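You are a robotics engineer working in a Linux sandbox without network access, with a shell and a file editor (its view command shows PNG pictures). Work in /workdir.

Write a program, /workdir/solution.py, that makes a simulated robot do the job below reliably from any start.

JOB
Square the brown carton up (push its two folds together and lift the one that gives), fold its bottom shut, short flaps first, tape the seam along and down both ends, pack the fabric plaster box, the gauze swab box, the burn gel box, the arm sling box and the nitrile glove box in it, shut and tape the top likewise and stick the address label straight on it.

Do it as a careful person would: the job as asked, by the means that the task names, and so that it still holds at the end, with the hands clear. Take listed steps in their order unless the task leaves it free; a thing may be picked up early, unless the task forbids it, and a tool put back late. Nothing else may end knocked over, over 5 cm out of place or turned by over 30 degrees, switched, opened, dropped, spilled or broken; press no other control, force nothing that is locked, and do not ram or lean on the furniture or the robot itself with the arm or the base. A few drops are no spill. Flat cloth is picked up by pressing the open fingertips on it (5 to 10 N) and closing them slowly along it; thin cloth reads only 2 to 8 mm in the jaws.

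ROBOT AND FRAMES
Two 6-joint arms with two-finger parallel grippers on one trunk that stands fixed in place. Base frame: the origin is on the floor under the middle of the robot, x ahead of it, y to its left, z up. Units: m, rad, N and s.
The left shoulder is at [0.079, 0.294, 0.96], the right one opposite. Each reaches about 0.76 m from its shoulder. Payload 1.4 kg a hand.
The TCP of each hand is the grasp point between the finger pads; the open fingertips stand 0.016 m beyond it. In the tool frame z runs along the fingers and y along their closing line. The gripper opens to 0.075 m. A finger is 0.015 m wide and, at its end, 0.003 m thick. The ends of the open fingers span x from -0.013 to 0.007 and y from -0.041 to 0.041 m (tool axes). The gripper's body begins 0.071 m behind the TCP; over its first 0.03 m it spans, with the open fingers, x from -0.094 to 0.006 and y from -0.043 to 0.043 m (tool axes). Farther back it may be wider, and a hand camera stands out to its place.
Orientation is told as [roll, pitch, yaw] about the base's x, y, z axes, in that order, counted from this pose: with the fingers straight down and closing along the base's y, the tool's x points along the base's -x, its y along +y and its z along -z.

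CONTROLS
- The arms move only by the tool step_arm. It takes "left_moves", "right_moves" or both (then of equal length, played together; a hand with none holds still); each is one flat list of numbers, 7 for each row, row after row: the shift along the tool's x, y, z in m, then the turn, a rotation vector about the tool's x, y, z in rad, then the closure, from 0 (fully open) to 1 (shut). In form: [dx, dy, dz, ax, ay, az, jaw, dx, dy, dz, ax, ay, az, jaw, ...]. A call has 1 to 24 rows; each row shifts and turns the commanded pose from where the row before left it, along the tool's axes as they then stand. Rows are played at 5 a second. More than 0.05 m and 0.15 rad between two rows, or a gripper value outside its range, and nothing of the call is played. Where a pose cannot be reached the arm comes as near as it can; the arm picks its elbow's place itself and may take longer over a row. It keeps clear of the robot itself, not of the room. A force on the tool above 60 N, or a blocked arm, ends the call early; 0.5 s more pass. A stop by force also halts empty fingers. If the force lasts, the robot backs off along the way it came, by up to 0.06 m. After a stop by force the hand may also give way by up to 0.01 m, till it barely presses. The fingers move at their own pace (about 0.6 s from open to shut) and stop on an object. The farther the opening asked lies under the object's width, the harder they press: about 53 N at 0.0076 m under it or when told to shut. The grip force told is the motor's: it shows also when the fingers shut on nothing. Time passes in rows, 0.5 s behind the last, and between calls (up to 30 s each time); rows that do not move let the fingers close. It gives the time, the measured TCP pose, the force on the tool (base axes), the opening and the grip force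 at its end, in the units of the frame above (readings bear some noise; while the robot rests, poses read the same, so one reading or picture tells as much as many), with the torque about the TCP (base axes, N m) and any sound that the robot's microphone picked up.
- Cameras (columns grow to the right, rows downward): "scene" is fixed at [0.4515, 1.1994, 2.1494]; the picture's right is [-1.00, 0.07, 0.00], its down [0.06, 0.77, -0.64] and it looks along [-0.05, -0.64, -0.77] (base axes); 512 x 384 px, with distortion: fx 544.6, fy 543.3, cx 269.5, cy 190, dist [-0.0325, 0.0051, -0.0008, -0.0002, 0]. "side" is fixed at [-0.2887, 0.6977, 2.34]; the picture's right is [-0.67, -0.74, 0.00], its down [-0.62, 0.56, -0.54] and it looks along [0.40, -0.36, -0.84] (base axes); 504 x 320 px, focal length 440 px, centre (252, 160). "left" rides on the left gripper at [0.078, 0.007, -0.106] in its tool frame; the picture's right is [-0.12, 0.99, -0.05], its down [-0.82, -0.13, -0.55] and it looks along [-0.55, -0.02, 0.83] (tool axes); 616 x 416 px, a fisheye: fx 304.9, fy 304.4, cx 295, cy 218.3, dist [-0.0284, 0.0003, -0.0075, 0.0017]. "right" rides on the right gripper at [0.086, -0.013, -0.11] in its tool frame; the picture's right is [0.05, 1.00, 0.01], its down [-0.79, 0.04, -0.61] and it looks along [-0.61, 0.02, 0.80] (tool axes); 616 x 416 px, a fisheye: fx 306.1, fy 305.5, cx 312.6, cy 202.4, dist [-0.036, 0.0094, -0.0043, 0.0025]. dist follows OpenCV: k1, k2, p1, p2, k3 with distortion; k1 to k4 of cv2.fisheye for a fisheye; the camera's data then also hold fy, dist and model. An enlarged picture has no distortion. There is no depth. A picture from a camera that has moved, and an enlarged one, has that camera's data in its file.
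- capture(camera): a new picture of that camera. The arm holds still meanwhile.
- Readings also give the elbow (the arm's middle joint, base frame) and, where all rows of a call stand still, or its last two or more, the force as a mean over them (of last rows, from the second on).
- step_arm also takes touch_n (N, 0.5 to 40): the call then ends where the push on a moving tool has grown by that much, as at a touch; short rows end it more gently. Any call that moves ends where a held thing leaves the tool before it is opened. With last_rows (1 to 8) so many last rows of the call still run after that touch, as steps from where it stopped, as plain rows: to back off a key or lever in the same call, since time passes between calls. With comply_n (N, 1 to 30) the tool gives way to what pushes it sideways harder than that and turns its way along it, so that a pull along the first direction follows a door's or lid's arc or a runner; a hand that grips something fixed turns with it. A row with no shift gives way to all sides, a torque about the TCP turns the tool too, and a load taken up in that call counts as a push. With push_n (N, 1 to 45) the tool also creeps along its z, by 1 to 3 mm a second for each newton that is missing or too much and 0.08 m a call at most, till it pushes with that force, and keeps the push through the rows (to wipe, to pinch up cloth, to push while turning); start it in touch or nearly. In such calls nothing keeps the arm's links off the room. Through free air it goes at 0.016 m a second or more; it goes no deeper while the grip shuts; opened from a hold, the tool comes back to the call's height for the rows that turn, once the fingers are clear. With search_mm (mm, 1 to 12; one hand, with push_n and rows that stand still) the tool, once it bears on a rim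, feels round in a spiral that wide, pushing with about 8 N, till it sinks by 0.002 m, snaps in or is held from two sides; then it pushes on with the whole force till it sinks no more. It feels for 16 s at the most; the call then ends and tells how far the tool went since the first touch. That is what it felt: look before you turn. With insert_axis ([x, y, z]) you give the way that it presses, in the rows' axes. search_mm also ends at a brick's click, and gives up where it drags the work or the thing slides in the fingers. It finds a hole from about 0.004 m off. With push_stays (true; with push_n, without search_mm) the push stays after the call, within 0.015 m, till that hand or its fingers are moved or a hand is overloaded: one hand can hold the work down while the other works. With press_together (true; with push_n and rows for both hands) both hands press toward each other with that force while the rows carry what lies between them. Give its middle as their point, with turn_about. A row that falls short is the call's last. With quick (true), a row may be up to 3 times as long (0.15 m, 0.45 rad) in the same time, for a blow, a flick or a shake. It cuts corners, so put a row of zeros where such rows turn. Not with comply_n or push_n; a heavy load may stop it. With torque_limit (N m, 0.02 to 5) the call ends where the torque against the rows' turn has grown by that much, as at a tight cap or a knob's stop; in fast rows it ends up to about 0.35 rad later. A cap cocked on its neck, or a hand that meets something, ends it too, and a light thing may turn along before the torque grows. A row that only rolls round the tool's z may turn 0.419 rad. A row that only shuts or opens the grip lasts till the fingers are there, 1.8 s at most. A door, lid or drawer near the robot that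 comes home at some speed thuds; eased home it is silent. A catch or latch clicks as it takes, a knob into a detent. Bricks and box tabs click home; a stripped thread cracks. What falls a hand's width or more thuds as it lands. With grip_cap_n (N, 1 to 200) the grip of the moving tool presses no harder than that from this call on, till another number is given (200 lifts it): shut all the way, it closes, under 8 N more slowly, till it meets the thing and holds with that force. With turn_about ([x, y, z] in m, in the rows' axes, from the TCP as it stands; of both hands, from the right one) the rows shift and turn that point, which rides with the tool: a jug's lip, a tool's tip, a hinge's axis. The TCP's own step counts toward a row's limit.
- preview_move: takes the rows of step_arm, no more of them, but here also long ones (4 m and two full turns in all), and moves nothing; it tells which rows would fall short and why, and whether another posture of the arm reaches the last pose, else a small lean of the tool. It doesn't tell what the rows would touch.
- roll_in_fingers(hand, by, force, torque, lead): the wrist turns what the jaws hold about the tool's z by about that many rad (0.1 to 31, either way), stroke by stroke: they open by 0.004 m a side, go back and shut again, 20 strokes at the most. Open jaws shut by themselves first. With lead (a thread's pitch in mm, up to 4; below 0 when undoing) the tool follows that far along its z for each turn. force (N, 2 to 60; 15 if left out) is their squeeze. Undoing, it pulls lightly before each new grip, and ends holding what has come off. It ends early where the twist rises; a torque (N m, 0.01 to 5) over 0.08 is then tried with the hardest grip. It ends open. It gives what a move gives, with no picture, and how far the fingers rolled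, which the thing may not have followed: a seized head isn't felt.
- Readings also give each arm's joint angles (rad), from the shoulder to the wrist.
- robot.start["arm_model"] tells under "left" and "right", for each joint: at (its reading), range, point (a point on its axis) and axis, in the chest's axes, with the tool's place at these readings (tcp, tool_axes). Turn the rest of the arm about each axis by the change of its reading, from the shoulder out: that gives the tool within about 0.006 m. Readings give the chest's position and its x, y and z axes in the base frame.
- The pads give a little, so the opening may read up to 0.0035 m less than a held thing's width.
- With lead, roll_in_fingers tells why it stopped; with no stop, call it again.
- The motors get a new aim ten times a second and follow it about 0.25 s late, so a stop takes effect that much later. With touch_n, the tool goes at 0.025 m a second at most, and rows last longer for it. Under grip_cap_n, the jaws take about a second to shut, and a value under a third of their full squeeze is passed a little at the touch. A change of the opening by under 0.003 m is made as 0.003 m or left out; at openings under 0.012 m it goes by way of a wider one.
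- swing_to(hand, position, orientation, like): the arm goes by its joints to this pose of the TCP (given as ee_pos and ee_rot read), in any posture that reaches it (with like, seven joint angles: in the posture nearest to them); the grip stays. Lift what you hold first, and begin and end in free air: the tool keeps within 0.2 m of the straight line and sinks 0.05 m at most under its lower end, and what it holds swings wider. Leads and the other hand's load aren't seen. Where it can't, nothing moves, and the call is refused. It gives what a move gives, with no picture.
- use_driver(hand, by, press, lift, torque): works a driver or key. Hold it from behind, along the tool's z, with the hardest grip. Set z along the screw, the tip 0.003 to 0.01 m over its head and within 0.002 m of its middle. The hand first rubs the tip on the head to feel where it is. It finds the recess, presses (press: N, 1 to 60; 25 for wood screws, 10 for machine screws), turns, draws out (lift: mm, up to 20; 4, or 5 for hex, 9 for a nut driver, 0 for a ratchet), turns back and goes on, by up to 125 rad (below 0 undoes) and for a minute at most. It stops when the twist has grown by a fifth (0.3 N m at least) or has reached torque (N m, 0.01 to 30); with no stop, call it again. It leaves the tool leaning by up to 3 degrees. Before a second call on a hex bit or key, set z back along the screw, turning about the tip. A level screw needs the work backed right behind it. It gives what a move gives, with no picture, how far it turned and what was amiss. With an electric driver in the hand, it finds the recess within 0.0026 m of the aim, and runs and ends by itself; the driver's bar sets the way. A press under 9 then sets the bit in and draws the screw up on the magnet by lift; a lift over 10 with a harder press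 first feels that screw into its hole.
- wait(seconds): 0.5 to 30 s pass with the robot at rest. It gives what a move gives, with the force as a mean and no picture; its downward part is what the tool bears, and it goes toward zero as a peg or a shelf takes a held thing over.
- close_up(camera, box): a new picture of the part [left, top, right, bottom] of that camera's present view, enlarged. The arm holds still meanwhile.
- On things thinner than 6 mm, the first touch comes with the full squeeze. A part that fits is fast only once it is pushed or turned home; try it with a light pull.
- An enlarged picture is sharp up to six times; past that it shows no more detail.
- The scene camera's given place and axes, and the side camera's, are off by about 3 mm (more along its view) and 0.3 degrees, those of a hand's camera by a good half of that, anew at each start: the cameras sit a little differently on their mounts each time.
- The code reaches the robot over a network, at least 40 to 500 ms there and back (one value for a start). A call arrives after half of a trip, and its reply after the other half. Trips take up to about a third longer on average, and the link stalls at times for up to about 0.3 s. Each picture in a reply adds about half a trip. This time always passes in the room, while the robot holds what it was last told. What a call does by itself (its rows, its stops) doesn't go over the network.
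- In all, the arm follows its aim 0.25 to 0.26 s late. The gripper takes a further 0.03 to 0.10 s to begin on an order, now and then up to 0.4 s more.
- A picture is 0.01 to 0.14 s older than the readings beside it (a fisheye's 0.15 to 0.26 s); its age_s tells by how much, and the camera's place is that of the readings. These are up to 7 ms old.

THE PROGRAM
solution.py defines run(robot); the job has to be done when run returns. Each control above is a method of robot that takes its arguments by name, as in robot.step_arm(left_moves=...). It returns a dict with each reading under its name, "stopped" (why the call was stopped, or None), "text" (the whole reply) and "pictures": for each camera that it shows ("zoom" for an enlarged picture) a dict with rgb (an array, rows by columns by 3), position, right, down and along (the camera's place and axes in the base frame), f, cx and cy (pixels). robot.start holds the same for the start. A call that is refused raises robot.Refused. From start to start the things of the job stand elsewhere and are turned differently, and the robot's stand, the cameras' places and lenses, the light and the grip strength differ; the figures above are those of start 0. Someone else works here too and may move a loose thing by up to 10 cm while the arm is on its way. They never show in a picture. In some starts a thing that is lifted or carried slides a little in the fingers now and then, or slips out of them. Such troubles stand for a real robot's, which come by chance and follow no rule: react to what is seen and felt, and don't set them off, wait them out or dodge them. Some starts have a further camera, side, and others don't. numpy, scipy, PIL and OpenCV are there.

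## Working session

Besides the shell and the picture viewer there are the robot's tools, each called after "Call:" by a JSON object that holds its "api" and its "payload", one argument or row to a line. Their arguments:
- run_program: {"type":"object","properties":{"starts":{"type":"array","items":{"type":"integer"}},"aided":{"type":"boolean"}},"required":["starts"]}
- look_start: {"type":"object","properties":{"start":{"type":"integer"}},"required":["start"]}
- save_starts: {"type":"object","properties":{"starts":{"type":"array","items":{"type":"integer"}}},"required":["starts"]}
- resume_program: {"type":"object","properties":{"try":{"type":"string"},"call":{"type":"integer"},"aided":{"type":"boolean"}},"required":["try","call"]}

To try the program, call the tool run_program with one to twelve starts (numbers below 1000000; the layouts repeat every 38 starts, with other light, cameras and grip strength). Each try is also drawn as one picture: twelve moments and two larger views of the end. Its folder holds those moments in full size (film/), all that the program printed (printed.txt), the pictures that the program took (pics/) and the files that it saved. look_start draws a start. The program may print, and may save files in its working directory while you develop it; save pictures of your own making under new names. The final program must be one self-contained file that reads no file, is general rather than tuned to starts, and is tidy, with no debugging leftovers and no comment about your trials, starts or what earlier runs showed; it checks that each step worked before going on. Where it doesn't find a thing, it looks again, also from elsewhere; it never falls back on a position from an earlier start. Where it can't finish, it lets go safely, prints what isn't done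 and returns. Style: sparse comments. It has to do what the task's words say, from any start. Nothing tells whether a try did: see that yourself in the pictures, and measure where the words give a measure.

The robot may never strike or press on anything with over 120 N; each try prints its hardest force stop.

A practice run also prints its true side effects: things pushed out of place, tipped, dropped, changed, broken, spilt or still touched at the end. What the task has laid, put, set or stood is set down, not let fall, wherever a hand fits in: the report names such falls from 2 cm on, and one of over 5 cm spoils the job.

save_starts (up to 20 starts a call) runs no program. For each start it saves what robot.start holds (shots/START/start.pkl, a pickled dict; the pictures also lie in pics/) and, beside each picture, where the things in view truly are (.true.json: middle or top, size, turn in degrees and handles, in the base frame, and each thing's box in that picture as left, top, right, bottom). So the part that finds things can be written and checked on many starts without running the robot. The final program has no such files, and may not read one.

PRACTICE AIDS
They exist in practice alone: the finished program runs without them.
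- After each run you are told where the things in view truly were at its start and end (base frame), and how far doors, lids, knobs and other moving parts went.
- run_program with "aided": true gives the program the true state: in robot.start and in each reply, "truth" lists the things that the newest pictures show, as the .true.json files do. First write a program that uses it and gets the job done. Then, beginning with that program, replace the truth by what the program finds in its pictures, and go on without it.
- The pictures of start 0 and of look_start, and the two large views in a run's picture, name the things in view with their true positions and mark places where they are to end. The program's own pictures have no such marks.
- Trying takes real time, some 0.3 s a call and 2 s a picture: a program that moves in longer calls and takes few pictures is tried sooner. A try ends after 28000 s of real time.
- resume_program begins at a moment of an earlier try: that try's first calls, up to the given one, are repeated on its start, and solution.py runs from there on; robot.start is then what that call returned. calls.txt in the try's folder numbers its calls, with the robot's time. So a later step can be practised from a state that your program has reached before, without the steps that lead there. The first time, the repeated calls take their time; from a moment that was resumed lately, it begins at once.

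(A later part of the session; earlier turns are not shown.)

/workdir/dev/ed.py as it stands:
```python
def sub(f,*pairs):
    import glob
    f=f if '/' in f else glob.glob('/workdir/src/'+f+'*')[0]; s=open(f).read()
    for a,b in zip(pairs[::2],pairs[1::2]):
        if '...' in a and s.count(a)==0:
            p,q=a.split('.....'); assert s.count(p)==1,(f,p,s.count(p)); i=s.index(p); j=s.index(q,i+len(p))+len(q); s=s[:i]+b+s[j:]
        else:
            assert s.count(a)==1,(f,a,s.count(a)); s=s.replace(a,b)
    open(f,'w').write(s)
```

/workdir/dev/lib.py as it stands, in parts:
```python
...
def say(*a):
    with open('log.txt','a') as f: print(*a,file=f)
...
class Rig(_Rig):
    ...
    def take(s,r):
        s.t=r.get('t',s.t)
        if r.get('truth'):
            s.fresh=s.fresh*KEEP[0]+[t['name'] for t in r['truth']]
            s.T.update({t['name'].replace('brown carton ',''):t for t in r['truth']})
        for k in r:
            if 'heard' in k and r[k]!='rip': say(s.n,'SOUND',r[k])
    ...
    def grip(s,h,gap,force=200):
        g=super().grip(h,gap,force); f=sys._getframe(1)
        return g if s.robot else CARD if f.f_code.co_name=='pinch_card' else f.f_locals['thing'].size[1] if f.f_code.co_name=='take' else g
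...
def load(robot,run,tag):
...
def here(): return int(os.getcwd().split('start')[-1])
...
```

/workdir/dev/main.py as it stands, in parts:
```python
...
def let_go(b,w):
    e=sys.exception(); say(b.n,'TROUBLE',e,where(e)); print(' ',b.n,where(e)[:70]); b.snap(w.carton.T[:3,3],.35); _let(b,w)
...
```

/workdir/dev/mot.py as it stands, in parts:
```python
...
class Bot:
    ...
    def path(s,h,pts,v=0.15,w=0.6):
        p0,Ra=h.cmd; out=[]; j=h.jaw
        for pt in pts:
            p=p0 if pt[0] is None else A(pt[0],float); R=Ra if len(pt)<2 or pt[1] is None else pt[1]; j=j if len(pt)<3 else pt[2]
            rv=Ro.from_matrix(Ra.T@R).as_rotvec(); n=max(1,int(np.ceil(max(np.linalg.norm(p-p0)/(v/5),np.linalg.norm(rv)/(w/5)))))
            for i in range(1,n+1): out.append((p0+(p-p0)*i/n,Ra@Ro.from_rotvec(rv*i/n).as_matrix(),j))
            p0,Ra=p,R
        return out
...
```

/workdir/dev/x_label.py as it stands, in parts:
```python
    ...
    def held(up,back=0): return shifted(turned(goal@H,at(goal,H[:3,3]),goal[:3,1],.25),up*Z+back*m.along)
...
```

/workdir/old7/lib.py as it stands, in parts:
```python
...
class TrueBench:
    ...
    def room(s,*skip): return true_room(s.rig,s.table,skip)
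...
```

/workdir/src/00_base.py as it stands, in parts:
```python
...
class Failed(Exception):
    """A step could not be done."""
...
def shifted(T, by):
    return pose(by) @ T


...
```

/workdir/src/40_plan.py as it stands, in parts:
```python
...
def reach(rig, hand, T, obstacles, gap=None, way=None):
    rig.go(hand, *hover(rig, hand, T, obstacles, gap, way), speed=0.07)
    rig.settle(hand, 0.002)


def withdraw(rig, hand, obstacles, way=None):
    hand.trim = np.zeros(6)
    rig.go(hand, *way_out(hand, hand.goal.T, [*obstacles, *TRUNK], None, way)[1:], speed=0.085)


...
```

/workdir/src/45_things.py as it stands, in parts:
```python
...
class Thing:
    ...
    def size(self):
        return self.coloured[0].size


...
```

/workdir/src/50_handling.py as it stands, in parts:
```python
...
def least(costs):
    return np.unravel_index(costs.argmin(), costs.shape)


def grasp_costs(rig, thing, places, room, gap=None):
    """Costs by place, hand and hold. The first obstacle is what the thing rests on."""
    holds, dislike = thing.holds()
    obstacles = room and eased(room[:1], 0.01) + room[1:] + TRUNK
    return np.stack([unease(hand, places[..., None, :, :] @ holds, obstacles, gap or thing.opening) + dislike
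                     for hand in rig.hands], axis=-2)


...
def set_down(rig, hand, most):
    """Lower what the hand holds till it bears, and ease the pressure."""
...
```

```bash
cd /workdir && sed -n 40,75p dev/lib.py | cut -c1-240; sed -n 181,215p dev/lib.py | cut -c1-220; sed -n 95,192p src/40_plan.py
```

```text
        if name!='step_arm': s.who()
        if 't' in r: s.last={a:b for a,b in r.items() if a not in('pictures','truth')}
        if r['stopped']: say(s.n,'stopped',r['stopped'],callers())
        if TR and name=='step_arm' and s.n>=TR['after']:
            n=s.n; txt=TR['fn']() if TR['fn'] else ''
            for cam in TR['cams']:
                c=s.camera(cam); p=TR['p']() if callable(TR['p']) else TR['p']
                v=s.look(cam,A(p)+TR['r']*A([[1,.7,0],[-1,-.7,0],[1,-.7,0],[-1,.7,0]])@c.T[:3,:3].T) if cam in s.fixed else s.look(cam)
                im=cv2.resize((255*(v.rgb[...,::-1]/255.)**.7).astype(np.uint8),(TR['w'],TR['w']*3//4),interpolation=cv2.INTER_AREA); cv2.putText(im,str(n),(2,12),0,.45,(0,255,255),1); TR['ims'].append(im)
            if txt: print(n,txt)
            globals()['MOST_ROWS']=TR['rows']
            if len(TR['ims'])>=TR['most']: untrace(); raise Failed('trace done')
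        return r
    def move(s,ways,*a_,**k):
        for h,w in ways.items():
            q,m=h.joints(A([a.T if isinstance(a,Aim) else a for a in w]))
            if m.min()<-0.005: NOTES.append('limit %s %s J%d %.2f'%(h.name[0],callers(),np.minimum(q-LOW,HIGH-q)[m.argmin()].argmin()+1,m.min()))
        try: super().move(ways,*a_,**k); s.ideal()
        finally: s.robot and s.who(*ways)
    def who(s,*hs):
        with open('who.txt','a') as f: print(*s.line,*['%s%s g%.1f F%s e%s'%(h.name[0],mm(h.T[:3,3]),h.gap*1000,h.felt(h.goal.point).round(1),mm(h.miss)) for h in hs],file=f)
    def grip(s,h,gap,force=200):
        g=super().grip(h,gap,force); f=sys._getframe(1)
        return g if s.robot else CARD if f.f_code.co_name=='pinch_card' else f.f_locals['thing'].size[1] if f.f_code.co_name=='take' else g
    def swing(s,h,T): r=super().swing(h,T); s.ideal(); return r
    def ideal(s):
        for h in s.hands*(s.robot is None):
            q=h.joints(h.goal.T)[0]; h.q=h.joints(h.order)[0]-h.heading*h.stiction+(h.weight(q)-h.torques(q,h.goal.point,h.goal.push))/STIFFNESS; h.told=h.tool(h.q)
    def snap(s,p,r=0.2,cam='scene',tag=None):
        c=s.camera(cam); v=s.look(cam,A(p)+r*A([[1,.7,0],[-1,-.7,0],[1,-.7,0],[-1,.7,0]])@c.T[:3,:3].T)
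        if v and s.robot: cv2.imwrite(f's_{s.n:03d}_{tag or cam}.png',v.rgb[...,::-1])
        return v
    def ang(s):
        return ' '.join(''.join(w[0] for w in n.split()[:2])+'=%d'%t['now'] for n,t in sorted(s.T.items()) if 'now' in t and t['name'] in s.fresh)
    def save(s,tag,*more):
        if s.robot is None: return
class IdealBench(Bench):
    def __init__(s,st,jitter=None):
        d=pickle.load(open('/workdir/dev/benches.pkl','rb'))[st]; r=Fake(); r.start=pickle.load(open(f'/workdir/shots/{st}/start.pkl','rb')); s.rig=Rig(r); s.rig.robot=None
        J=np.eye(4) if jitter is None else jitter
        s.things={}; s.zones={}; s.packed={}; s.table=d['table']; s.set_table(replace(TABLE,T=J@d['top']))
        for t in [Carton(np.eye(4),rad(2)),LEAFLET,FEEDER,GUN,*BOXES]:
            T,size=d['things'][t.name]; t=replace(t,T=J@T)
            s.note(replace(t,coloured=[Block(pose(),size)]) if isinstance(t,Box) else t)
        for h in s.rig.hands: s.rig.swing(h,h.park)
    def peek(s,t): return []
    def glance(s,t,*a,spread=None): return t
    def seek(s,t,*a,spread=None): return s.note(t)
    def review(s): pass
    def gauge(s,fl): return [s.carton.folds.get(f,0) for f in fl]
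def gs(T): return '%d,%d,%d'%(*(T[:2,3]*100).round(),round(np.degrees(yaw_of(T[:,0]))))
_choose=choose_ground; TRIED=[]
def choose_ground(bench,balls,room,liking,check,what):
    TRIED.clear()
    def chk(g):
        try: return check(g)
        except NoRoom as e: TRIED.append((gs(g),where(e).split('<')[0])); raise
    return _choose(bench,balls,room,liking,chk,what)
def tried():
    d={}
    for g,w in TRIED: d.setdefault(w,[]).append(g)
    return ' '.join('%s x%d [%s]'%(w,len(v),' '.join(v[:3])) for w,v in d.items())
def plan_view(w,title='',zones=True,extra=()):
    im=np.full((250,420,3),255,np.uint8); f=lambda P:np.c_[190-P[:,1]*270,255-P[:,0]*270].astype(np.int32)
    def blk(b,col):
        if isinstance(b,Cluster): [cv2.circle(im,tuple(map(int,f(p[None])[0])),int(p[3]*270),col,1) for p in b.balls[::3]]
        else: cv2.polylines(im,[cv2.convexHull(f(b.edges()[:,:3] if isinstance(b,Drum) else b.corners))],True,col,1)
    for z in sum(w.zones.values(),[])*zones: blk(z,(200,230,200))
    for b in (w.top,TRUNK[0]): blk(b,(0,0,0))
    for t in w.things.values():
        for b in t.blocks(): blk(b,(255,0,0) if isinstance(t,Box) else (0,0,255) if isinstance(t,Gun) else (60,110,160))
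def route(hand, start, end, obstacles, room=0.025):
    """Joint angles along a free way from start to end, or None."""
    weights = vec(0.45, 0.4, 0.35, 0.25, 0.2, 0.1)
    at_ends = np.minimum(hand.clearance(np.array([start, end]), obstacles) - 0.002, room)

    def free(q):
        needed = np.minimum((at_ends + 0.15 * cdist(q * weights, [start * weights, end * weights])).min(axis=1), room)
        return hand.clearance(q, obstacles) >= needed

    def line(a, b):
        return np.linspace(a, b, int(norm((b - a) * weights) / 0.012) + 2)

    if free(line(start, end)).all():
        return line(start, end)
    random = np.random.default_rng(0)
    backed = [hand.joints(shifted(T, up * Z) @ pose((0, 0, -back))) for T in hand.tool([start, end])
              for up, back in product((0, 0.03, 0.07, 0.14), (0, 0.03, 0.07, 0.12))]
    for count, spread in ((150, 0.3), (500, 0.55), (1200, 0.8)):
        nodes = start + random.uniform(-0.15, 1.15, (count, 1)).clip(0, 1) * (end - start)
        nodes += random.normal(0, spread, (count, 6)) * random.uniform(0.2, 1, (count, 1))
        nodes = np.vstack([nodes.clip(LOW + 0.1, HIGH - 0.1)] + [q.clip(LOW + 0.05, HIGH - 0.05) for q, _ in backed])
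        nodes = np.vstack([start, end, nodes[free(nodes) & (norm(hand.joints(hand.tool(nodes))[0] - nodes) < 1e-3)]])
        length = cdist(nodes * weights, nodes * weights) + 0.01
        checked = set()
        for _ in range(2 * count):
            far, before = dijkstra(length, indices=1, return_predecessors=True)
            if np.isinf(far[0]):
                break
            path = [0]
            while path[-1] != 1:
                path.append(before[path[-1]])
            for a, b in zip(path, path[1:]):
                if (a, b) not in checked and not free(line(nodes[a], nodes[b])).all():
                    length[a, b] = length[b, a] = 0
                    break
                checked.add((a, b))
            else:
                return np.vstack([line(nodes[a], nodes[b]) for a, b in zip(path, path[1:])])
    return route(hand, start, end, obstacles, room / 2) if room > 0.01 else None


def travel(rig, hand, T, obstacles, gap=None):
    """Take a hand through free air to a pose."""
    if gap is not None and abs(gap - hand.goal.gap) > 0.002:
        rig.grip(hand, gap)
    obstacles = [*obstacles, *TRUNK, rig.other(hand).obstacle()]
    for room in (0.025, 0.04, 0.05):
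        way = route(hand, np.clip(hand.joints(hand.goal.T)[0], LOW, HIGH), hand.joints(T)[0], obstacles, room)
        if way is None:
            break
        hand.trim = np.zeros(6)
        if hand.adrift:
            rig.swing(hand, hand.goal.T)
        try:
            rig.go(hand, *hand.tool(way[:0:-3][::-1]), speed=0.15 if hand.thing else 0.22, spin=0.7)
        except Balked:
            continue
        if hand.adrift:
            rig.swing(hand, T)
        return
    raise NoRoom("the %s arm finds no free way" % hand.name)


def way_out(hand, T, obstacles, gap=None, way=None, room=0.028):
    """Poses that lead from this one into free air, about backwards or about in a given direction."""
    leans = np.array([(0, 0, 1)] + [(r * np.cos(a), r * np.sin(a), 1) for r in (0.35, 0.9) for a in np.arange(8) * np.pi / 4])
    steps = 0.012 * leans @ aim(-T[:3, 2] if way is None else way, vec(0.31, 0.47, 0.83)).T
    poses, clear = [T], [-1.0]
    while clear[-1] < room and len(poses) < 20:
        wanted = shifted(poses[-1], steps)
        q = hand.joints(wanted)[0].clip(LOW + 0.04, HIGH - 0.04)
        free = hand.clearance(q, obstacles, gap, room)
        k = np.argmax(free - 0.004 * norm(leans[:, :2]) - 3 * norm((hand.tool(q) - wanted)[:, :3, 3]))
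        poses.append(hand.tool(q[k]))
        clear.append(free[k])
    return poses[:np.argmax(clear) + 1]


def hover(rig, hand, T, obstacles, gap=None, way=None):
    """Travel to where the way out of a pose ends. Returns the way in."""
    poses = way_out(hand, T, [*obstacles, *TRUNK], gap, way)
    travel(rig, hand, poses[-1], obstacles, gap)
    return poses[-2::-1]


def reach(rig, hand, T, obstacles, gap=None, way=None):
    rig.go(hand, *hover(rig, hand, T, obstacles, gap, way), speed=0.07)
    rig.settle(hand, 0.002)


def withdraw(rig, hand, obstacles, way=None):
    hand.trim = np.zeros(6)
    rig.go(hand, *way_out(hand, hand.goal.T, [*obstacles, *TRUNK], None, way)[1:], speed=0.085)


def make_way(rig, hand, obstacles):
    if norm((hand.goal.T - hand.park)[:3, 3]) > 0.01:
        travel(rig, hand, hand.park, obstacles)
```

```bash
cd /workdir && cat src/60_carton.py
```

```text
# ---------------------------------------------------------------- turning the carton

CLASP = 6.0
LEVEL_AXES = np.array([turn(Z, bearing) @ turn(Y, np.pi / 2 + dip) @ turn(Z, roll) for bearing, dip, roll
                       in product(np.arange(-2.4, 2.41, 0.12), (0, 0.09, 0.18), np.arange(24) * np.pi / 12)])


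class Mouth:
    """The upper end of a standing carton as the robot faces it: its walls' names, its middle and its axes."""

    def __init__(self, carton):
        self.end = TOP if carton.T[2, 2] > 0 else BOTTOM
        self.right, self.left = sorted(("left", "right"), key=lambda name: carton.wall(name)[0][:3, 1] @ (-0.5, 1, 0))
        self.along = unit(carton.T[:3, 0] * (1, 1, 0)) * (1 if self.left == "right" else -1)
        self.out = np.cross(self.along, Z)
        self.near, self.far = sorted(("front", "back"), key=lambda name: carton.wall(name)[0][:3, 1] @ self.out)
        self.middle = np.mean([carton.flap(name, self.end)[0][:3, 3] for name in (self.near, self.far)], axis=0) + CARD / 2 * Z
        self.carton = carton

    def place(self, along=0.0, out=0.0, up=0.0):
        return self.middle + along * self.along + out * self.out + up * Z

    def ground(self):
        """A level frame on the table under the carton, with x away from the robot."""
        return pose((*self.middle[:2], lowest(self.carton)), aim(Z, self.out))

    def moved_to(self, ground):
        return replace(self.carton, T=ground @ inv(self.ground()) @ self.carton.T)

    def fold(self, name):
        return self.carton.folds.get((name, self.end), 0.0)

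    def folded(self, short, *long):
        """The carton with its short flaps and, if given, its near and its far flap at these angles."""
        return self.carton.folded(self.end, left=short, right=short, **dict(zip((self.near, self.far), long)))

    def flaps(self, *names):
        return [(name, self.end) for name in names or WALLS]

    def doubt(self, place, folds):
        return doubt(place, 0.02, *(folds, 0.02)[::-self.end])


def standing(carton, ground, end):
    """The carton stood on a level frame with that end up; what is now its upper wall faces the robot."""
    return resting(carton, ground @ pose(axes=aim(end * Z, end * Y * (-1 if carton.T[2, 1] < -0.5 else 1))), ground[2, 3])


def carton_balls(carton):
    """Balls along the carton's outermost edges."""
    return np.vstack([placed(T, string((-length / 2, 0, z), (length / 2, 0, z), 0.004, 6))
                      for T, length in (carton.flap(*flap) for flap in FLAPS) for z in (0, FLAP)])


def choose_ground(bench, balls, room, liking, check, what):
    """Find a level frame that has room for the balls and passes a check. Returns what the check gives for it."""
    grounds = bench.places(rad(np.arange(-20, 71, 5)), 0.016)
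    rim = np.c_[turn(Z, np.arange(12) * np.pi / 6) @ X * (HALF_WIDTH, HALF, 0), np.zeros(12)]
    margin = bench.margin(placed(grounds, rim)).min(axis=1).clip(None, 0.06)
    usable = (margin > 0.012) & (np.abs(grounds[:, 1, 3]) < 0.35) & (grounds[:, 0, 3] < 0.58)
    grounds = grounds[usable]
    clear = clearance(placed(grounds, balls), room[1:] + TRUNK, 0.06)
    cost = 6 * (1 - margin[usable] / 0.06) ** 2 + 8 * (1 - clear / 0.06) ** 2 + 100 * (clear < 0.009)
    grounds, cost = grounds[cost < 100], cost[cost < 100]
    cost += liking(grounds)
    for _ in range(min(np.sum(cost < 100), 60)):
        k = cost.argmin()
        try:
            return check(grounds[k])
        except NoRoom:
            cost += 3 * np.exp(-(effort(grounds, grounds[k]) / 0.04) ** 2)
            cost[k] = np.inf
    raise NoRoom("there is no room to " + what)


def effort(grounds, start):
    """How far a carton's ends have to go between level frames."""
    return norm((grounds - start)[..., :3, 3]) + 0.15 * norm((grounds - start)[..., :3, 0])


def clasp_way(hand, stages, spot, room):
    """Aims that press shut fingertips on an end wall from stage to stage. They hold only while the hand is about level."""
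    name, stations, pushes = max(("left", "right"), key=lambda wall: stages[0].wall(wall)[0][1, 1] * hand.side), [], []
    for stage in stages:
        wall = stage.panels()[name]
        pushes.append(-wall.T[:3, 1])
        axes = LEVEL_AXES[LEVEL_AXES[:, :, 2] @ pushes[-1] > 0.4]
        corners = np.where(axes.mT @ pushes[-1] > 0, (0.007, 0.003, 0.016), (-0.008, -0.003, 0.016))
        T = touching(at(wall.T, (stage.T[:3, :3] @ spot) @ wall.T[:3, :3] * (1, 0, 1) + CARD / 2 * Y), axes, corners)
        T = T[(hand.joints(T)[1] > 0.05) & (hand.joints(shifted(T, -0.015 * pushes[-1]))[1] > 0.03)]
        T = T[clearance(placed(T, tool_balls(0)), [wall]) > -0.0005]
        stations.append((T, room + TRUNK + stage.blocks(*WALLS)))
    way = feasible(*best_way(hand, stations, 0), "clasp the carton")
    return [Aim(T, 0, CLASP * push) for T, push in zip(way, pushes)]


def clasp_ways(rig, stages, spot, room):
    swept = clearance(np.array([carton_balls(stage) for stage in stages[1:]]), room[1:] + TRUNK)
    feasible(None, 100 * (swept.min() < 0.008), "move the carton")
    return {hand: clasp_way(hand, stages, spot, room) for hand in rig.hands}, stages[-1]


def clasp(rig, bench, ways, end):
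    """Move the carton between both hands; it can swing about the line between them."""
    start = bench.carton
    for hand, way in ways.items():
        reach(rig, hand, shifted(way[0].T, -0.015 * unit(way[0].push)), bench.room(), 0, way=Z - way[0].push)
    bench.confirm(start)
    rig.move({hand: [way[0].T, way[0]] for hand, way in ways.items()}, 0.04)
    rig.move({hand: way[1:] for hand, way in ways.items()}, 0.045, 0.3, rest=2)
    rig.move({hand: [way[-1].T, shifted(way[-1].T, -0.015 * unit(way[-1].push))] for hand, way in ways.items()}, 0.04)
    bench.note(end)
    for hand, way in ways.items():
        withdraw(rig, hand, bench.room(), way=Z - way[-1].push)
    stand_clear(rig, bench)
    bench.find(end, start, spread=doubt(0.01))


def near_side(carton):
    return -0.055 * Mouth(carton).out @ carton.T[:3, :3]


def swivel(rig, bench):
    """Push the standing carton's left end away till the right hand can get at its right end. Returns its mouth."""
    for _ in range(3):
        mouth = Mouth(bench.carton)
        if not passes(clasp_way, rig.right, [mouth.carton.varied(vec(0, 0, 0, 0.1))], near_side(mouth.carton), []):
            shove(rig, bench, mouth.carton, mouth.place(0.085, -HALF_WIDTH - 0.014, -0.04), 0.075 * turn(Z, -0.15) @ mouth.out, 0, 0.9,
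                  turned(mouth.carton.T, mouth.place(-0.1), Z, -0.33))
    return Mouth(bench.carton)


def tip_over(rig, bench, goal):
    """Lift the standing carton by its near side, so that it rolls on to its far wall, where it can be stood on the goal."""
    mouth, room = swivel(rig, bench), bench.room(Carton)
    carton, start, spot = mouth.carton, mouth.ground(), near_side(mouth.carton)
    rolled = [inv(start) @ resting(carton, turned(carton.T, at(carton.T, spot), mouth.along, angle), bench.table).T
              for angle in rad([0, 15, 32, 46, 70, 80, 90])]
    rolled = [shifted(T, vec(0.009 * k, 0, lift)) for k, (T, lift) in enumerate(zip(rolled, (0, 0, 0.005, 0.025, 0.04, 0.015, 0)))]

    def check(ground):
        stages = [replace(carton, T=between(start, ground, share) @ T) for share, T in zip((0, 0.05, 0.15, 0.4, 0.75, 1, 1), rolled)]
        rolling_way(rig, stages[-1], standing(stages[-1], goal, -mouth.end), room)
        return clasp_ways(rig, stages, spot, room)

    balls = carton_balls(replace(carton, T=rolled[-1]))
    clasp(rig, bench, *choose_ground(bench, balls, room, lambda grounds: 30 * effort(grounds, goal), check, "turn the carton over"))


def rolling_way(rig, lying, upright, room):
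    """A hand and poses that stand a lying carton up: pinch the upper flap, lift, and roll half a turn about the slanting fingers."""
    end, name = Mouth(upright).end, max(WALLS, key=lambda wall: lying.wall(wall)[0][2, 1])
    best = (None, np.inf)
    for hand, slant, flip in product(rig.hands[::-1], np.arange(-0.6, 0.61, 0.15), (0, np.pi)):
        hold = pose((0, 0, FLAP - 0.028), turn(Y, slant) @ DOWN @ turn(Z, flip))
        hold[2, 3] += 0.09 * max(hold[2, 0] - 0.25, 0)  # the flap's corner has to stay out of the fingers' roots
        held = placed(inv(lying.flap(name, end, -0.2)[0] @ hold), carton_balls(lying.folded(end, **{name: -0.2})))
        bends = np.arange(0.25, 1.0, 0.1)
        first, last = (carton.flap(name, end, -bends)[0] @ hold for carton in (lying, upright))
        open_ones = pose(at(lying.flap(name, end)[0], hold[:3, 3]), first[:, :3, :3])
        taking = unease(hand, first, room + TRUNK, 0.014) + unease(hand, open_ones, room + TRUNK, 0.06) + 4 * bends ** 2
        leaving = (unease(hand, last, room + TRUNK, 0.05) + 4 * bends ** 2)[:5]
        before, ends = open_ones[taking.argmin()], (first[taking.argmin()], last[leaving.argmin()])
        total = 3 * slant ** 2 + taking.min() + leaving.min()
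        if total > min(best[1], 100):
            continue
        axes = hand.tool(np.linspace(*hand.joints(np.array(ends))[0], 13))[:, :3, :3]
        places = np.linspace(ends[0][:3, 3], ends[1][:3, 3], 13)
        for back, clear in product((0, 0.04, 0.08), (0.04, 0.08, 0.11)):
            way = pose(places - back * unit(ends[0][:3, 2] * (1, 1, 0)), axes)
            way[:, 2, 3] += np.maximum(lowest(lying) + clear - placed(way, held)[..., 2].min(axis=1), 0)
            free = clearance(placed(way, held), room + TRUNK, 0.04).min()
            cost = total + unease(hand, way, room + TRUNK, 0).max() + 10 * (back + clear) + 10 * (1 - free / 0.04) ** 2
            best = min(best, ((hand, [before, ends[0], *way, ends[1]]), cost + 100 * (free < 0.01)), key=lambda plan: plan[1])
    return feasible(*best, "stand the carton up")


def stand_up(rig, bench, ground, end):
    lying = bench.carton
    upright = standing(lying, ground, end)
    hand, (before, *way) = rolling_way(rig, lying, upright, bench.room(Carton))
    hover(rig, hand, before, bench.room(), 0.06)
    bench.confirm(lying)
    reach(rig, hand, before, bench.room(), 0.06)
    rig.go(hand, Aim(between(before, way[0], 0.5), 0.03), Aim(way[0], 0.014), speed=0.03)
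    pinch_card(rig, hand, 30)
    rig.go(hand, *way[1:-1], shifted(way[-1], 0.014 * Z), speed=0.1, spin=0.5)
    bench.note(upright)
    set_down(rig, hand, 0.016)
    rig.grip(hand, 0.05)
    withdraw(rig, hand, bench.room())
    stand_clear(rig, bench)
    bench.find(upright, lying, spread=Mouth(upright).doubt(0.014, 0.1))


def pinch_card(rig, hand, force=200):
    if not 0.3 * CARD < rig.grip(hand, 0, force) < 2.5 * CARD:
        raise Failed("a flap was not gripped")


def slide(rig, bench, liking, avoided=()):
    """Slide the standing carton to a place that is liked, between both hands."""
    mouth, room = swivel(rig, bench), bench.room(Carton)
    start, spot = mouth.ground(), 0.028 * Z

    def check(ground):
        return clasp_ways(rig, [mouth.moved_to(T) for T in between(start, ground, np.linspace(0, 1, 5))], spot, room)

    balls = carton_balls(mouth.moved_to(pose()))
    clasp(rig, bench, *choose_ground(bench, balls, [*room, *avoided], liking, check, "move the carton"))


def stand(rig, bench, ground, end):
    """Get the carton to stand near a level frame, with that end up."""
    for _ in range(6):
        axis = bench.carton.T[:3, 2] * end
        if abs(axis[2]) < 0.7:
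            stand_up(rig, bench, ground, end if axis[0] < 0 else -end)
        elif axis[2] < 0:
            tip_over(rig, bench, ground)
        elif passes(check_flaps, rig, Mouth(bench.carton), bench.room(Carton)):
            return
        else:
            slide(rig, bench, lambda grounds: 200 * effort(grounds, ground))
    raise Failed("the carton does not stand as it should")
```

```bash
cd /workdir && sed -n 20,39p dev/lib.py | cut -c1-260; cd dev && python3 - <<'E'
from ed import sub
sub('20','OPEN_WIDTH = 0.075\n','OPEN_WIDTH = 0.075\nJAW_STEP = 0.003\n',
'''        self.gap = reply[self.name + "_gripper_width"]
''','''        self.gap, self.squeeze = reply[self.name + "_gripper_width"], reply[self.name + "_finger_force"]
''',
'''self.gap > self.goal.gap + 0.0015)
''','''self.gap > 0.0015 and self.squeeze > 2)

    @property
    def emptied(self):
        return bool(self.thing) and (self.squeeze < 1 or self.gap < self.thing.least_gap)
''',
'''            if played is not None:
''','''            for hand in ways:
                if hand.emptied:
                    raise Failed("the %s has slipped out of the fingers" % hand.thing.name)
            if played is not None:
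''',
'''    def settle(self''','''    def grip_gently(self, hand, width):
        """Close on something frail by one least step of the jaws, from ever nearer, till it is held. A capped grip overshoots."""
        end = width - 0.0005
        for _ in range(7):
            self.go(hand, *[replace(hand.goal, gap=end + more) for more in (0.015, 0.015, JAW_STEP)], rest=2)
            end = hand.gap - JAW_STEP
            self.go(hand, replace(hand.goal, gap=end + 0.0008), rest=2)
            if hand.squeeze > 3.3:
                return hand.gap
            end -= (4.6 - hand.squeeze) / 3500
        return 0.0

    def settle(self''')
sub('45','opening, squeeze, half_turn, needed = OPEN_WIDTH, 5.0, np.pi / 2, 0.42','opening, least_gap, half_turn, needed = OPEN_WIDTH, 0.015, np.pi / 2, 0.42',
'opening, squeeze, half_turn, ample = 0.06, 200, np.pi, 0.4','opening, least_gap, half_turn, ample = 0.06, 0.011, np.pi, 0.4',
'opening, squeeze, half_turn = 0.04, 200, np.pi / 2','opening, least_gap, half_turn = 0.04, -np.inf, np.pi / 2')
sub('47','''        if hand.gap < 0.5 * hand.thing.size[1]:
            raise Failed("the %s has slipped out of the fingers" % hand.thing.name)
''','')
sub('50','''    if abs(rig.grip(hand, 0, thing.squeeze) + 0.001 - thing.size[1]) > 0.006:''','''    gap = rig.grip(hand, 0) if thing.mass else rig.grip_gently(hand, thing.size[1])
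    if abs(gap + 0.001 - thing.size[1]) > 0.006:''',
'if hand.thing and hand.gap < 0.5 * hand.thing.size[1]:','if hand.emptied:')
E
```

```text
    def take(s,r):
        s.t=r.get('t',s.t)
        if r.get('truth'):
            s.fresh=s.fresh*KEEP[0]+[t['name'] for t in r['truth']]
            s.T.update({t['name'].replace('brown carton ',''):t for t in r['truth']})
        for k in r:
            if 'heard' in k and r[k]!='rip': say(s.n,'SOUND',r[k])
    def look(s,name,points=None): return super().look(name,points) if s.robot else s.camera(name)
    def call(s,name,**k):
        if s.robot is None:
            s.n+=1
            for h in s.hands:
                if name=='swing_to' and k['hand']==h.name: h.order=pose(k['position']+h.shift,Rotation.from_euler('xyz',k['orientation']).as_matrix()@DOWN)
                if h.name+'_moves' in k: h.gap=max((1-k[h.name+'_moves'][-1])*OPEN_WIDTH,h.thing.size[1] if isinstance(h.thing,(Box,Gun)) else 0)
            s.heard='rip snap'; return {'stopped':None,'text':''}
        try: r=super().call(name,**k)
        except s.robot.Refused as e: say(s.n,'refused',name,e); raise
        s.n+=1; s.take(r)
        s.line=[s.n,name,callers(),r.get('heard') or '']+[l for l in r.get('text','').split('\n') if name=='step_arm' and not l.startswith(('left_','right_','t:','chest','heard','truth')) and 'joints allow' not in l and not l.startswith('stops so')]
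        if s.line[4:]: say(s.n,'TEXT',callers(),*[l.replace('out of reach, approached as far as the arm can','OOR')[:170] for l in s.line[4:]])
```

```bash
cd /workdir/dev && python3 - <<'E'
from ed import sub
sub('/workdir/dev/lib.py',"h.thing.size[1] if isinstance(h.thing,(Box,Gun)) else 0)\n","h.thing.size[1] if isinstance(h.thing,(Box,Gun)) else 0); h.squeeze=5*bool(h.thing)\n",
"    def swing(s,h,T):","""    def grip_gently(s,h,w):
        if not s.robot: s.grip(h,w); return w
        n=s.n; g=super().grip_gently(h,w); say(s.n,'GENTLE est %.1f got %.1f %.1fN tries %d'%(w*1e3,g*1e3,h.squeeze,(s.n-n)/2)); return g
    def swing(s,h,T):""")
E
grep -n "def say" -A4 lib.py | cut -c1-200; cat main.py | cut -c1-230; cd ..; cat > solution.py <<'E'
import os,sys
for k in ("OMP_NUM_THREADS","OPENBLAS_NUM_THREADS"): os.environ[k]="1"
sys.path.insert(0,"/workdir/dev")
from main import *
def run(robot):
    b,w,lay=load(robot,'117_start%d'%here(),'0')
    for box in w.boxes:
        out=[]; b.heard=''
        for _ in range(2):
            box=w.things[box.name]; c=grasp_costs(b,box,box.T,w.room(box))
            if c.min()>100: continue
            try:
                h=take(b,w,box,least(c)); out.append('take %.1f/%.1f'%(h.gap*1e3,h.squeeze))
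                reach(b,h,shifted(h.thing.T,.005*Z)@h.hold,w.room(),way=Z); set_down(b,h,.008)
                for _ in range(8):
                    n=b.n; b.grip_gently(h,box.size[1]); out.append('%.1f/%.0f/%d'%(h.gap*1e3,h.squeeze,(b.n-n)/2))
                    if 'crack' in b.heard: out.append('CRACK'); break
                b.grip(h,.075); withdraw(b,h,w.room(),way=Z); break
            except Failed as e: out.append(str(e)); let_go(b,w)
        print(box.name[:3],'%.1f'%(box.size[1]*1e3),*out)
E
```

```text
6:def say(*a):
7-    with open('log.txt','a') as f: print(*a,file=f)
8-def callers(f=None):
9-    f=f or sys._getframe(1); out=[]
10-    while f:
from lib import *
import lib
TN={'tape gun':'red tape gun','label feeder':'address label'}
LAST=[]
lib.DEBUG=lambda w,views,thing,found,support,share: LAST.append((views,thing,found,support,share))
def err(a,c):
    d=mm((a.T-c.T)[:3,3]); r=np.degrees(log(a.T[:3,:3]@c.T[:3,:3].T)).round().astype(int)
    return '%d,%d,%d/%d'%(*d,r[2])+('(%d,%d)'%tuple(r[:2]) if np.abs(r[:2]).max()>1 else '')
_glance=Bench.glance
def glance(s,*guesses,spread=None):
    b=s.rig; b.fresh=[]; KEEP[0]=1; LAST.clear(); t0=time.process_time()
    r=_glance(s,*guesses,spread=spread); KEEP[0]=0
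    views,_,f,sup,sh=next((x for x in LAST if x[2] is r),LAST[-1]); txt=''
    if isinstance(f,Carton):
        txt=folds(f)
        if sum(n.endswith('flap') for n in set(b.fresh))>=2:
            c=true_carton(b,False); txt+=' ERR '+err(f,c)+' sh%d '%np.degrees(c.shear)+' '.join('%s%s=%d'%(n[0],'bt'[e>0],np.degrees(a)) for (n,e),a in c.folds.items() if abs(a-f.folds.get((n,e),0))>.09 and any(n in x and ('top' i
    elif TN.get(f.name,f.name) in b.fresh:
        t=b.T[TN.get(f.name,f.name)]; txt='ERR %s/%d tilt%s'%(mm(f.T[:3,3]-t['centre']),np.degrees(wrap(yaw_of(f.T[:,0])-rad(t['yaw']),FLAT)),t.get('tilt'))
    say(b.n,'SEE' if r else 'MISS',f.name[:7],callers().replace('find:','').split('<',1)[-1] if 'find:' in callers()[:5] else callers().rsplit('<',1)[0],''.join(v.name[:2] for v in views),'%d/%d'%(sup*100,sh*100),'d',err(f,guesses
    os.makedirs('fit',exist_ok=True)
    if views: grid([overlay(v,f.shape(),360,s.others(f)) for v in views],4,'fit/%d.jpg'%b.n); pickle.dump(([lean(v) for v in views],guesses,spread,s.others(f),f),open('fit/%d.pkl'%b.n,'wb'))
    return r
_gauge=Bench.gauge
def gauge(s,fl):
    b=s.rig; b.fresh=[]; KEEP[0]=1; r=_gauge(s,fl); KEEP[0]=0
    say(b.n,'GAUGE',callers().split('<')[0],*['%s%s=%d(%s)'%(n[0],'bt'[e>0],np.degrees(a),''.join('%d%s'%(t['now'],'?'*(t['name'] not in b.fresh)) for k,t in b.T.items() if k.startswith(n) and k.endswith('flap') and ('top' in k)==
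Bench.gauge=gauge
def lean(v):
    import copy; v=copy.copy(v); v.__dict__.pop('tones',None); return v
Bench.glance=glance
_let=lib.let_go
def let_go(b,w):
    e=sys.exception(); say(b.n,'TROUBLE',e,where(e)); print(' ',b.n,where(e)[:70]); b.snap(w.carton.T[:3,3],.35); _let(b,w)
lib.let_go=let_go
_roll=Strip.roll
def roll(s,*a): n=s.rig.n; ok=_roll(s,*a); say(s.rig.n,'roll',a[0],ok,s.rig.n-n,'calls off',mm(s.off)); return ok
Strip.roll=roll
def main(robot,resume=None,upto=99):
    t0=time.time(); words='survey'; k0=0
    try:
        if resume: k0=resume[1]; b,w,lay=load(robot,resume[0],str(k0))
        else:
            b=Rig(robot); views,P=survey(b); b.save('cal'); pickle.dump(([lean(v) for v in views],P),open('views.pkl','wb')); w=Bench(b,views,P); del views; LAST.clear()
        if k0==0: persist(b,w,lambda:bring_within_reach(b,w)); lay=Layout(b,w)
        say('layout',*[gs(T) for T in (lay.folding[-1],lay.taping[-1],lay.folding[1],lay.taping[1],lay.rest)])
        for k,(words,step) in list(enumerate(steps_of(b,w,lay)))[k0:]:
            b.save(str(k),w,lay); say('== %d %s call %d t=%d real %d cpu %d'%(k,words,b.n,b.t,time.time()-t0,time.process_time()),*NOTES); NOTES.clear()
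            if k>=upto: break
            persist(b,w,step)
        import resource; print('DONE',b.n,'calls',round(time.time()-t0),'s',resource.getrusage(0).ru_maxrss>>10,'MB')
    except Failed as e: print('FAILED',words,b.n,e,where(e)); say('FAILED',e,where(e),tried(),*NOTES)
```

Call:
{"api": "resume_program", "payload": {
  "try": "117_start128",
  "call": 66
}}

```text
start 128: the program ran to its end; ended at 620 s after 388 calls; force stops 0; side effects: none; picture: runs/121_start128/film.png
truly, at the start (base frame, m): brown carton middle [0.453, 0.15, 0.739], turned -88.0 degrees; fabric plaster box middle [0.311, 0.373, 0.75], turned -120.0 degrees; brown carton inside top [0.409, 0.148, 0.816], turned -88.0 degrees; gauze swab box middle [0.454, 0.436, 0.756], turned -160.0 degrees; burn gel box middle [0.498, 0.345, 0.752], turned -2.0 degrees; arm sling box middle [0.371, -0.328, 0.752], turned -44.0 degrees; nitrile glove box middle [0.638, -0.341, 0.753], turned 23.0 degrees; address label middle [0.571, 0.399, 0.812], turned -88.0 degrees; brown carton back bottom flap middle [0.369, -0.003, 0.748], turned to 0.0 degrees (shut 90.0, open 0.0); brown carton back wall middle [0.458, 0.0, 0.748], turned to 178.0 degrees (shut 90.0, open 0.0); brown carton front bottom flap middle [0.365, 0.147, 0.739], turned to 0.0 degrees (shut 90.0, open 0.0); brown carton left bottom flap middle [0.367, 0.182, 0.746], turned to 0.0 degrees (shut 90.0, open 0.0); brown carton back top flap middle [0.547, 0.003, 0.748], turned to 0.0 degrees (shut 90.0, open 0.0); brown carton left wall middle [0.452, 0.185, 0.746], turned to 2.0 degrees (shut 90.0, open 0.0); red tape gun middle [0.495, -0.212, 0.766], turned -3.0 degrees; brown carton front top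 flap middle [0.542, 0.152, 0.739], turned to 0.0 degrees (shut 90.0, open 0.0)
truly, at the end (base frame, m): brown carton middle [0.453, 0.15, 0.739], turned -88.0 degrees; fabric plaster box middle [0.307, 0.372, 0.75], turned -119.0 degrees; brown carton inside top [0.409, 0.148, 0.816], turned -88.0 degrees; gauze swab box middle [0.513, 0.501, 0.756], turned -157.0 degrees; burn gel box middle [0.498, 0.343, 0.752], turned -1.0 degrees; arm sling box middle [0.376, -0.329, 0.752], turned -43.0 degrees; nitrile glove box middle [0.638, -0.341, 0.753], turned 22.0 degrees; address label middle [0.571, 0.399, 0.812], turned -88.0 degrees; label feeder middle [0.606, 0.4, 0.775], turned -88.0 degrees; brown carton left top flap middle [0.537, 0.187, 0.746], turned to 0.0 degrees (shut 90.0, open 0.0); brown carton left wall middle [0.452, 0.185, 0.746], turned to 2.0 degrees (shut 90.0, open 0.0); brown carton left bottom flap middle [0.367, 0.182, 0.746], turned to 0.0 degrees (shut 90.0, open 0.0); brown carton front top flap middle [0.542, 0.152, 0.739], turned to 0.0 degrees (shut 90.0, open 0.0); brown carton front bottom flap middle [0.365, 0.147, 0.739], turned to 0.0 degrees (shut 90.0, open 0.0)
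truly, parts that move: brown carton back bottom flap turns from 90 (shut) to 0 (open) degrees: 0 at the start, 0 to 0 on the way, 0 at the end; brown carton back wall turns from 90 (shut) to 0 (open) degrees: 178 at the start, 178 to 178 on the way, 178 at the end; brown carton front bottom flap turns from 90 (shut) to 0 (open) degrees: 0 at the start, 0 to 0 on the way, 0 at the end; brown carton left bottom flap turns from 90 (shut) to 0 (open) degrees: 0 at the start, 0 to 0 on the way, 0 at the end; brown carton back top flap turns from 90 (shut) to 0 (open) degrees: 0 at the start, 0 to 0 on the way, 0 at the end; brown carton left wall turns from 90 (shut) to 0 (open) degrees: 2 at the start, 2 to 2 on the way, 2 at the end; brown carton front top flap turns from 90 (shut) to 0 (open) degrees: 0 at the start, 0 to 0 on the way, 0 at the end; brown carton left top flap turns from 90 (shut) to 0 (open) degrees: 0 at the start, 0 to 0 on the way, 0 at the end
nit 46.8 take 46.7/3.7 46.5/3/3 46.7/4/2 46.5/4/3 46.7/4/2 46.7/4/2 46.5/4/3 46.7/4/2 46.5/4/3
arm 50.8 take 50.5/4.3 50.8/4/2 50.5/4/5 50.5/4/3 50.5/4/2 50.8/4/2 50.5/4/3 50.5/4/2 50.5/4/3
bur 34.0 take 33.0/3.7 33.3/4/2 33.0/4/3 33.0/4/3 33.0/4/3 33.0/4/3 33.0/4/2 33.0/4/2 33.0/4/3
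fab 49.2 take 48.5/3.9 48.8/3/2 48.5/4/3 48.5/3/2 48.8/4/2 48.5/4/3 48.5/4/2 48.5/4/3 48.5/4/2
  340 confirm:179<take:44
gau 53.9 the gauze swab box is no longer where it was take 52.0/3.7 52.0/3/3 51.5/4/4 51.5/3/4 51.5/4/5 51.5/4/5 51.5/4/5 51.5/4/5 51.2/4/6
```

```bash
cd /workdir/dev && python3 - <<'E'
from ed import sub
sub('20','''        for _ in range(7):
            self.go(hand, *[replace(hand.goal, gap=end''','''        for enough in np.linspace(3.4, 2.4, 7):
            self.go(hand, *[replace(hand.goal, gap=end''','if hand.squeeze > 3.3:','if hand.squeeze > enough:')
E
cd ..; cat src/55_square.py; sed -n '/^== 2/,/^== 4/p' runs/117_start119/log.txt | cut -c1-200
```

```text
# ---------------------------------------------------------------- squaring the carton

CREASE = 0.35
TIP_THICKNESS = 0.0032


def corner_first(push, side):
    """Tool axes that lead with the front corner of one fingertip."""
    x, y, z = (ANY_AXES.mT @ push).T * vec(1, side, 1)[:, None]
    return ANY_AXES[(x > 0.15) & (y > 0.15) & (z - 0.14 * y > 0.1)]


def tip_corner(hand, gap):
    return vec(0.007, -hand.side * (gap / 2 + TIP_THICKNESS), 0.016)


def opening_stages(carton):
    """The lying carton as it slides to the right and opens, to a little past square."""
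    shears = [carton.shear] + [shear for shear in rad([32, 60, 85, 108]) if shear > carton.shear + 0.2]
    slides = 0.075 * (np.cos(carton.shear) - np.maximum(np.cos(shears), 0))
    return [replace(carton, T=carton.T @ pose(slide * X), shear=shear) for slide, shear in zip(slides, shears)]


def fold_way(hand, stages, room):
    """Poses that keep a fingertip's corner in a fold. At first the other finger rests on the table and sets its height."""
    k, side = (1 - hand.side) // 2, -hand.side
    height = stages[0].folds_at()[k, 2] - stages[0].folds_at()[0, 2] + 0.0035
    height *= height < 0.025
    gap = max(height / 0.45 - 2 * TIP_THICKNESS, 0)
    stations = []
    for stage in stages:
        fold, opposite = stage.folds_at()[[k, 1 - k]]
        axes = corner_first(unit((opposite - fold) * (1, 1, k)), side)
        if stage is stages[0] and height:
            rise = side * axes[:, 2, 1]
            axes = axes[(rise > 0.3 + 0.2 * (1 - k)) & (rise < 0.6) & (axes[:, 2, 0] < -0.05)]
        stations.append((touching(fold, axes, tip_corner(hand, gap)), eased(room[:1] + stage.blocks(), 0.004) + room[1:] + TRUNK))
    way, cost = best_way(hand, stations, gap, room=0.008)
    return way, k * max(height / (side * way[0][2, 1] + 1e-9) - 2 * TIP_THICKNESS, 0), cost


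def push_folds(rig, bench, force, most):
    """Push the folds together, lifting the right one, and bend the carton on to the given shear, since it springs back."""
    left, right = rig.hands
    room, stages = bench.room(Carton), opening_stages(bench.carton)
    along, axes, corners = bench.carton.T[:3, 0], {}, {}
    beside = {hand: -0.008 * hand.side * along for hand in rig.hands}

    def aims(n, push, down=0.0, lift=0.0):
        folds = stages[n].folds_at()
        return {hand: [Aim(touching(fold + beside[hand] + lift * Z, axes[hand][n], corners[hand]), None,
                           push * hand.side * unit(folds[1] - folds[0]) - down * (fold[2] < bench.table + 0.025) * Z, corners[hand])]
                for hand, fold in zip(rig.hands, folds) if hand in axes}

    for hand in rig.hands:
        way, gap, cost = fold_way(hand, stages, room)
        axes[hand] = [T[:3, :3] for T in feasible(way, cost, "push the carton's folds")]
        corners[hand] = tip_corner(hand, rig.grip(hand, gap))
        reach(rig, hand, aims(0, 0, lift=0.03)[hand][0].T, bench.room(), way=Z)
    stages = opening_stages(bench.confirm(bench.carton))
    rig.move(aims(0, 0, lift=0.008), speed=0.05)
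    for hand in rig.hands:
        rig.settle(hand, 0.002)
    rig.move(aims(0, 1, 4), speed=0.03)
    on_table = stages[0].folds_at()[1, 2] < bench.table + 0.025
    beside[left] -= left.miss
    beside[right] -= right.miss if on_table else 0.005 * Z
    for push in (4, 4.7, 5.4, 6.1, 6.8):
        beside[right] -= 0.005 * along
        rig.move({left: aims(0, 2.5, 6)[left], right: aims(0, push * on_table, 3)[right]}, speed=0.02)
        beside[right] -= right.miss @ along * along
    for n, stage in enumerate(stages):
        lever = LENGTH * WIDTH * np.sin(stage.shear) / norm(np.subtract(*stage.folds_at()))
        push = force if stage.shear < rad(40) else CREASE / lever
        rig.move(aims(n, push, 2 * (n == 0), 0.003 * (n > 0)), speed=0.06)
        if (right.miss - left.miss) @ along > (0.07 if n or not on_table else 0.02):
            raise Failed("a finger slipped off a fold")
        for hand in rig.hands:
            beside[hand] = beside[hand] * (1, 1, 0) - max(left.miss @ along - 0.005, 0) * along

    last = replace(stages[-1], T=shifted(stages[-1].T, beside[left] @ along * along))
    hinge, fold = at(last.T, (LENGTH / 2, WIDTH / 2, 0)), at(right.goal.T, corners[right])

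    def bent(shear, down):
        place = hinge + turn(last.T[:3, 2], last.shear - shear) @ (fold - hinge)
        return Aim(touching(place, axes[right][-1], corners[right]), None, -down * (Z + 0.2 * along), corners[right])

    bench.note(replace(last, shear=rad(88)))
    rig.go(right, bent(rad(115), 5), speed=0.04)
    rig.go(left, left.goal.T)
    withdraw(rig, left, room + replace(last, shear=rad(135)).blocks(), way=0.3 * Z - along)
    rig.go(right, bent(rad(125), 4), bent(most, 5), speed=0.04, rest=12)
    rig.go(right, bent(rad(120), 1.5), bent(rad(105), 1), bent(rad(90), 0), speed=0.04)
    withdraw(rig, right, bench.room(), way=Z + along)
    stand_clear(rig, bench)
    bench.find(bench.carton, *stages[-3::-1], spread=doubt(0.012, 0.12))


def shift_flat(rig, bench, goal):
    """Push the flat carton along and across, to a place."""
    for axis, half in ((0, (LENGTH + WIDTH) / 2), (2, LONG_PIVOT + FLAP)):
        carton = bench.carton
        step = carton.T[:3, axis] * ((goal - carton.T[:3, 3]) @ carton.T[:3, axis])
        if norm(step) > 0.015:
            spot = carton.folds_at().mean(axis=0) - (half + 0.012) * unit(step)
            overhangs = bench.margin(spot) < 0.01
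            shove(rig, bench, carton, vec(*spot[:2], bench.table + 0.004 * overhangs), step + 0.008 * unit(step), 2 * (not overhangs), 0.5)


def square(rig, bench):
    force, most = 14.0, rad(136)
    for _ in range(5):
        if bench.carton.shear > rad(82):
            return
        push_folds(rig, bench, force, most)
        if bench.carton.shear > rad(68):
            most = min(most + 1.2 * (FLAT - bench.carton.shear), rad(155))
        else:
            force += 3
    raise Failed("the carton does not stay square")
== 2 square the carton call 116 t=161 real 408 cpu 84
127 SEE carton confirm:177<push_folds:62 siri 50/99 d 1,0,0/0 sh=2  ERR -6,-1,1/0 sh2 
137 TROUBLE a finger slipped off a fold push_folds:79<square:117<square_up:120<persist:29
145 SEE carton review:201 siri 52/99 d -10,-3,0/1 sh=2 bb=-2 ft=3 rt=4
163 SEE carton confirm:177<push_folds:62 siri 50/99 d 0,0,0/0 sh=1 bb=-2 ft=3 rt=4 ERR -10,-1,1/0 sh2 
171 TEXT push_folds:77<square:117<square_up:120 left hand OOR: row 8 (row 8: the arm would meet the robot's body; short by 0.007 m and 0.035 rad)
171 TROUBLE a finger slipped off a fold push_folds:79<square:117<square_up:120<persist:29
180 SEE carton review:201 siri 52/99 d -5,2,0/0 sh=1 bb=-4 ft=3 rt=7
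194 SEE carton confirm:177<shove:89 siscri 50/99 d 1,0,-1/0 sh=1 bb=-4 ft=3 rt=8 ERR -9,-1,1/0 sh2 
203 SEE carton seek:167<shove:93 siscri 50/99 d 0,0,0/0 sh=2 bb=-5 rt=8 ERR -7,-1,0/0 sh2 bb=0
215 SEE carton confirm:177<push_folds:62 siri 48/99 d 2,0,0/0 sh=2 bb=-3 rt=10 ERR -5,-1,1/0 sh2 rt=0
240 SEE carton push_folds:98<square:117 siri 47/90 d 9,-24,0/1 sh=87 bb=-3 rt=10
== 3 make room call 240 t=347 real 565 cpu 101
== 4 stand the carton up call 240 t=347 real 565 cpu 101
```

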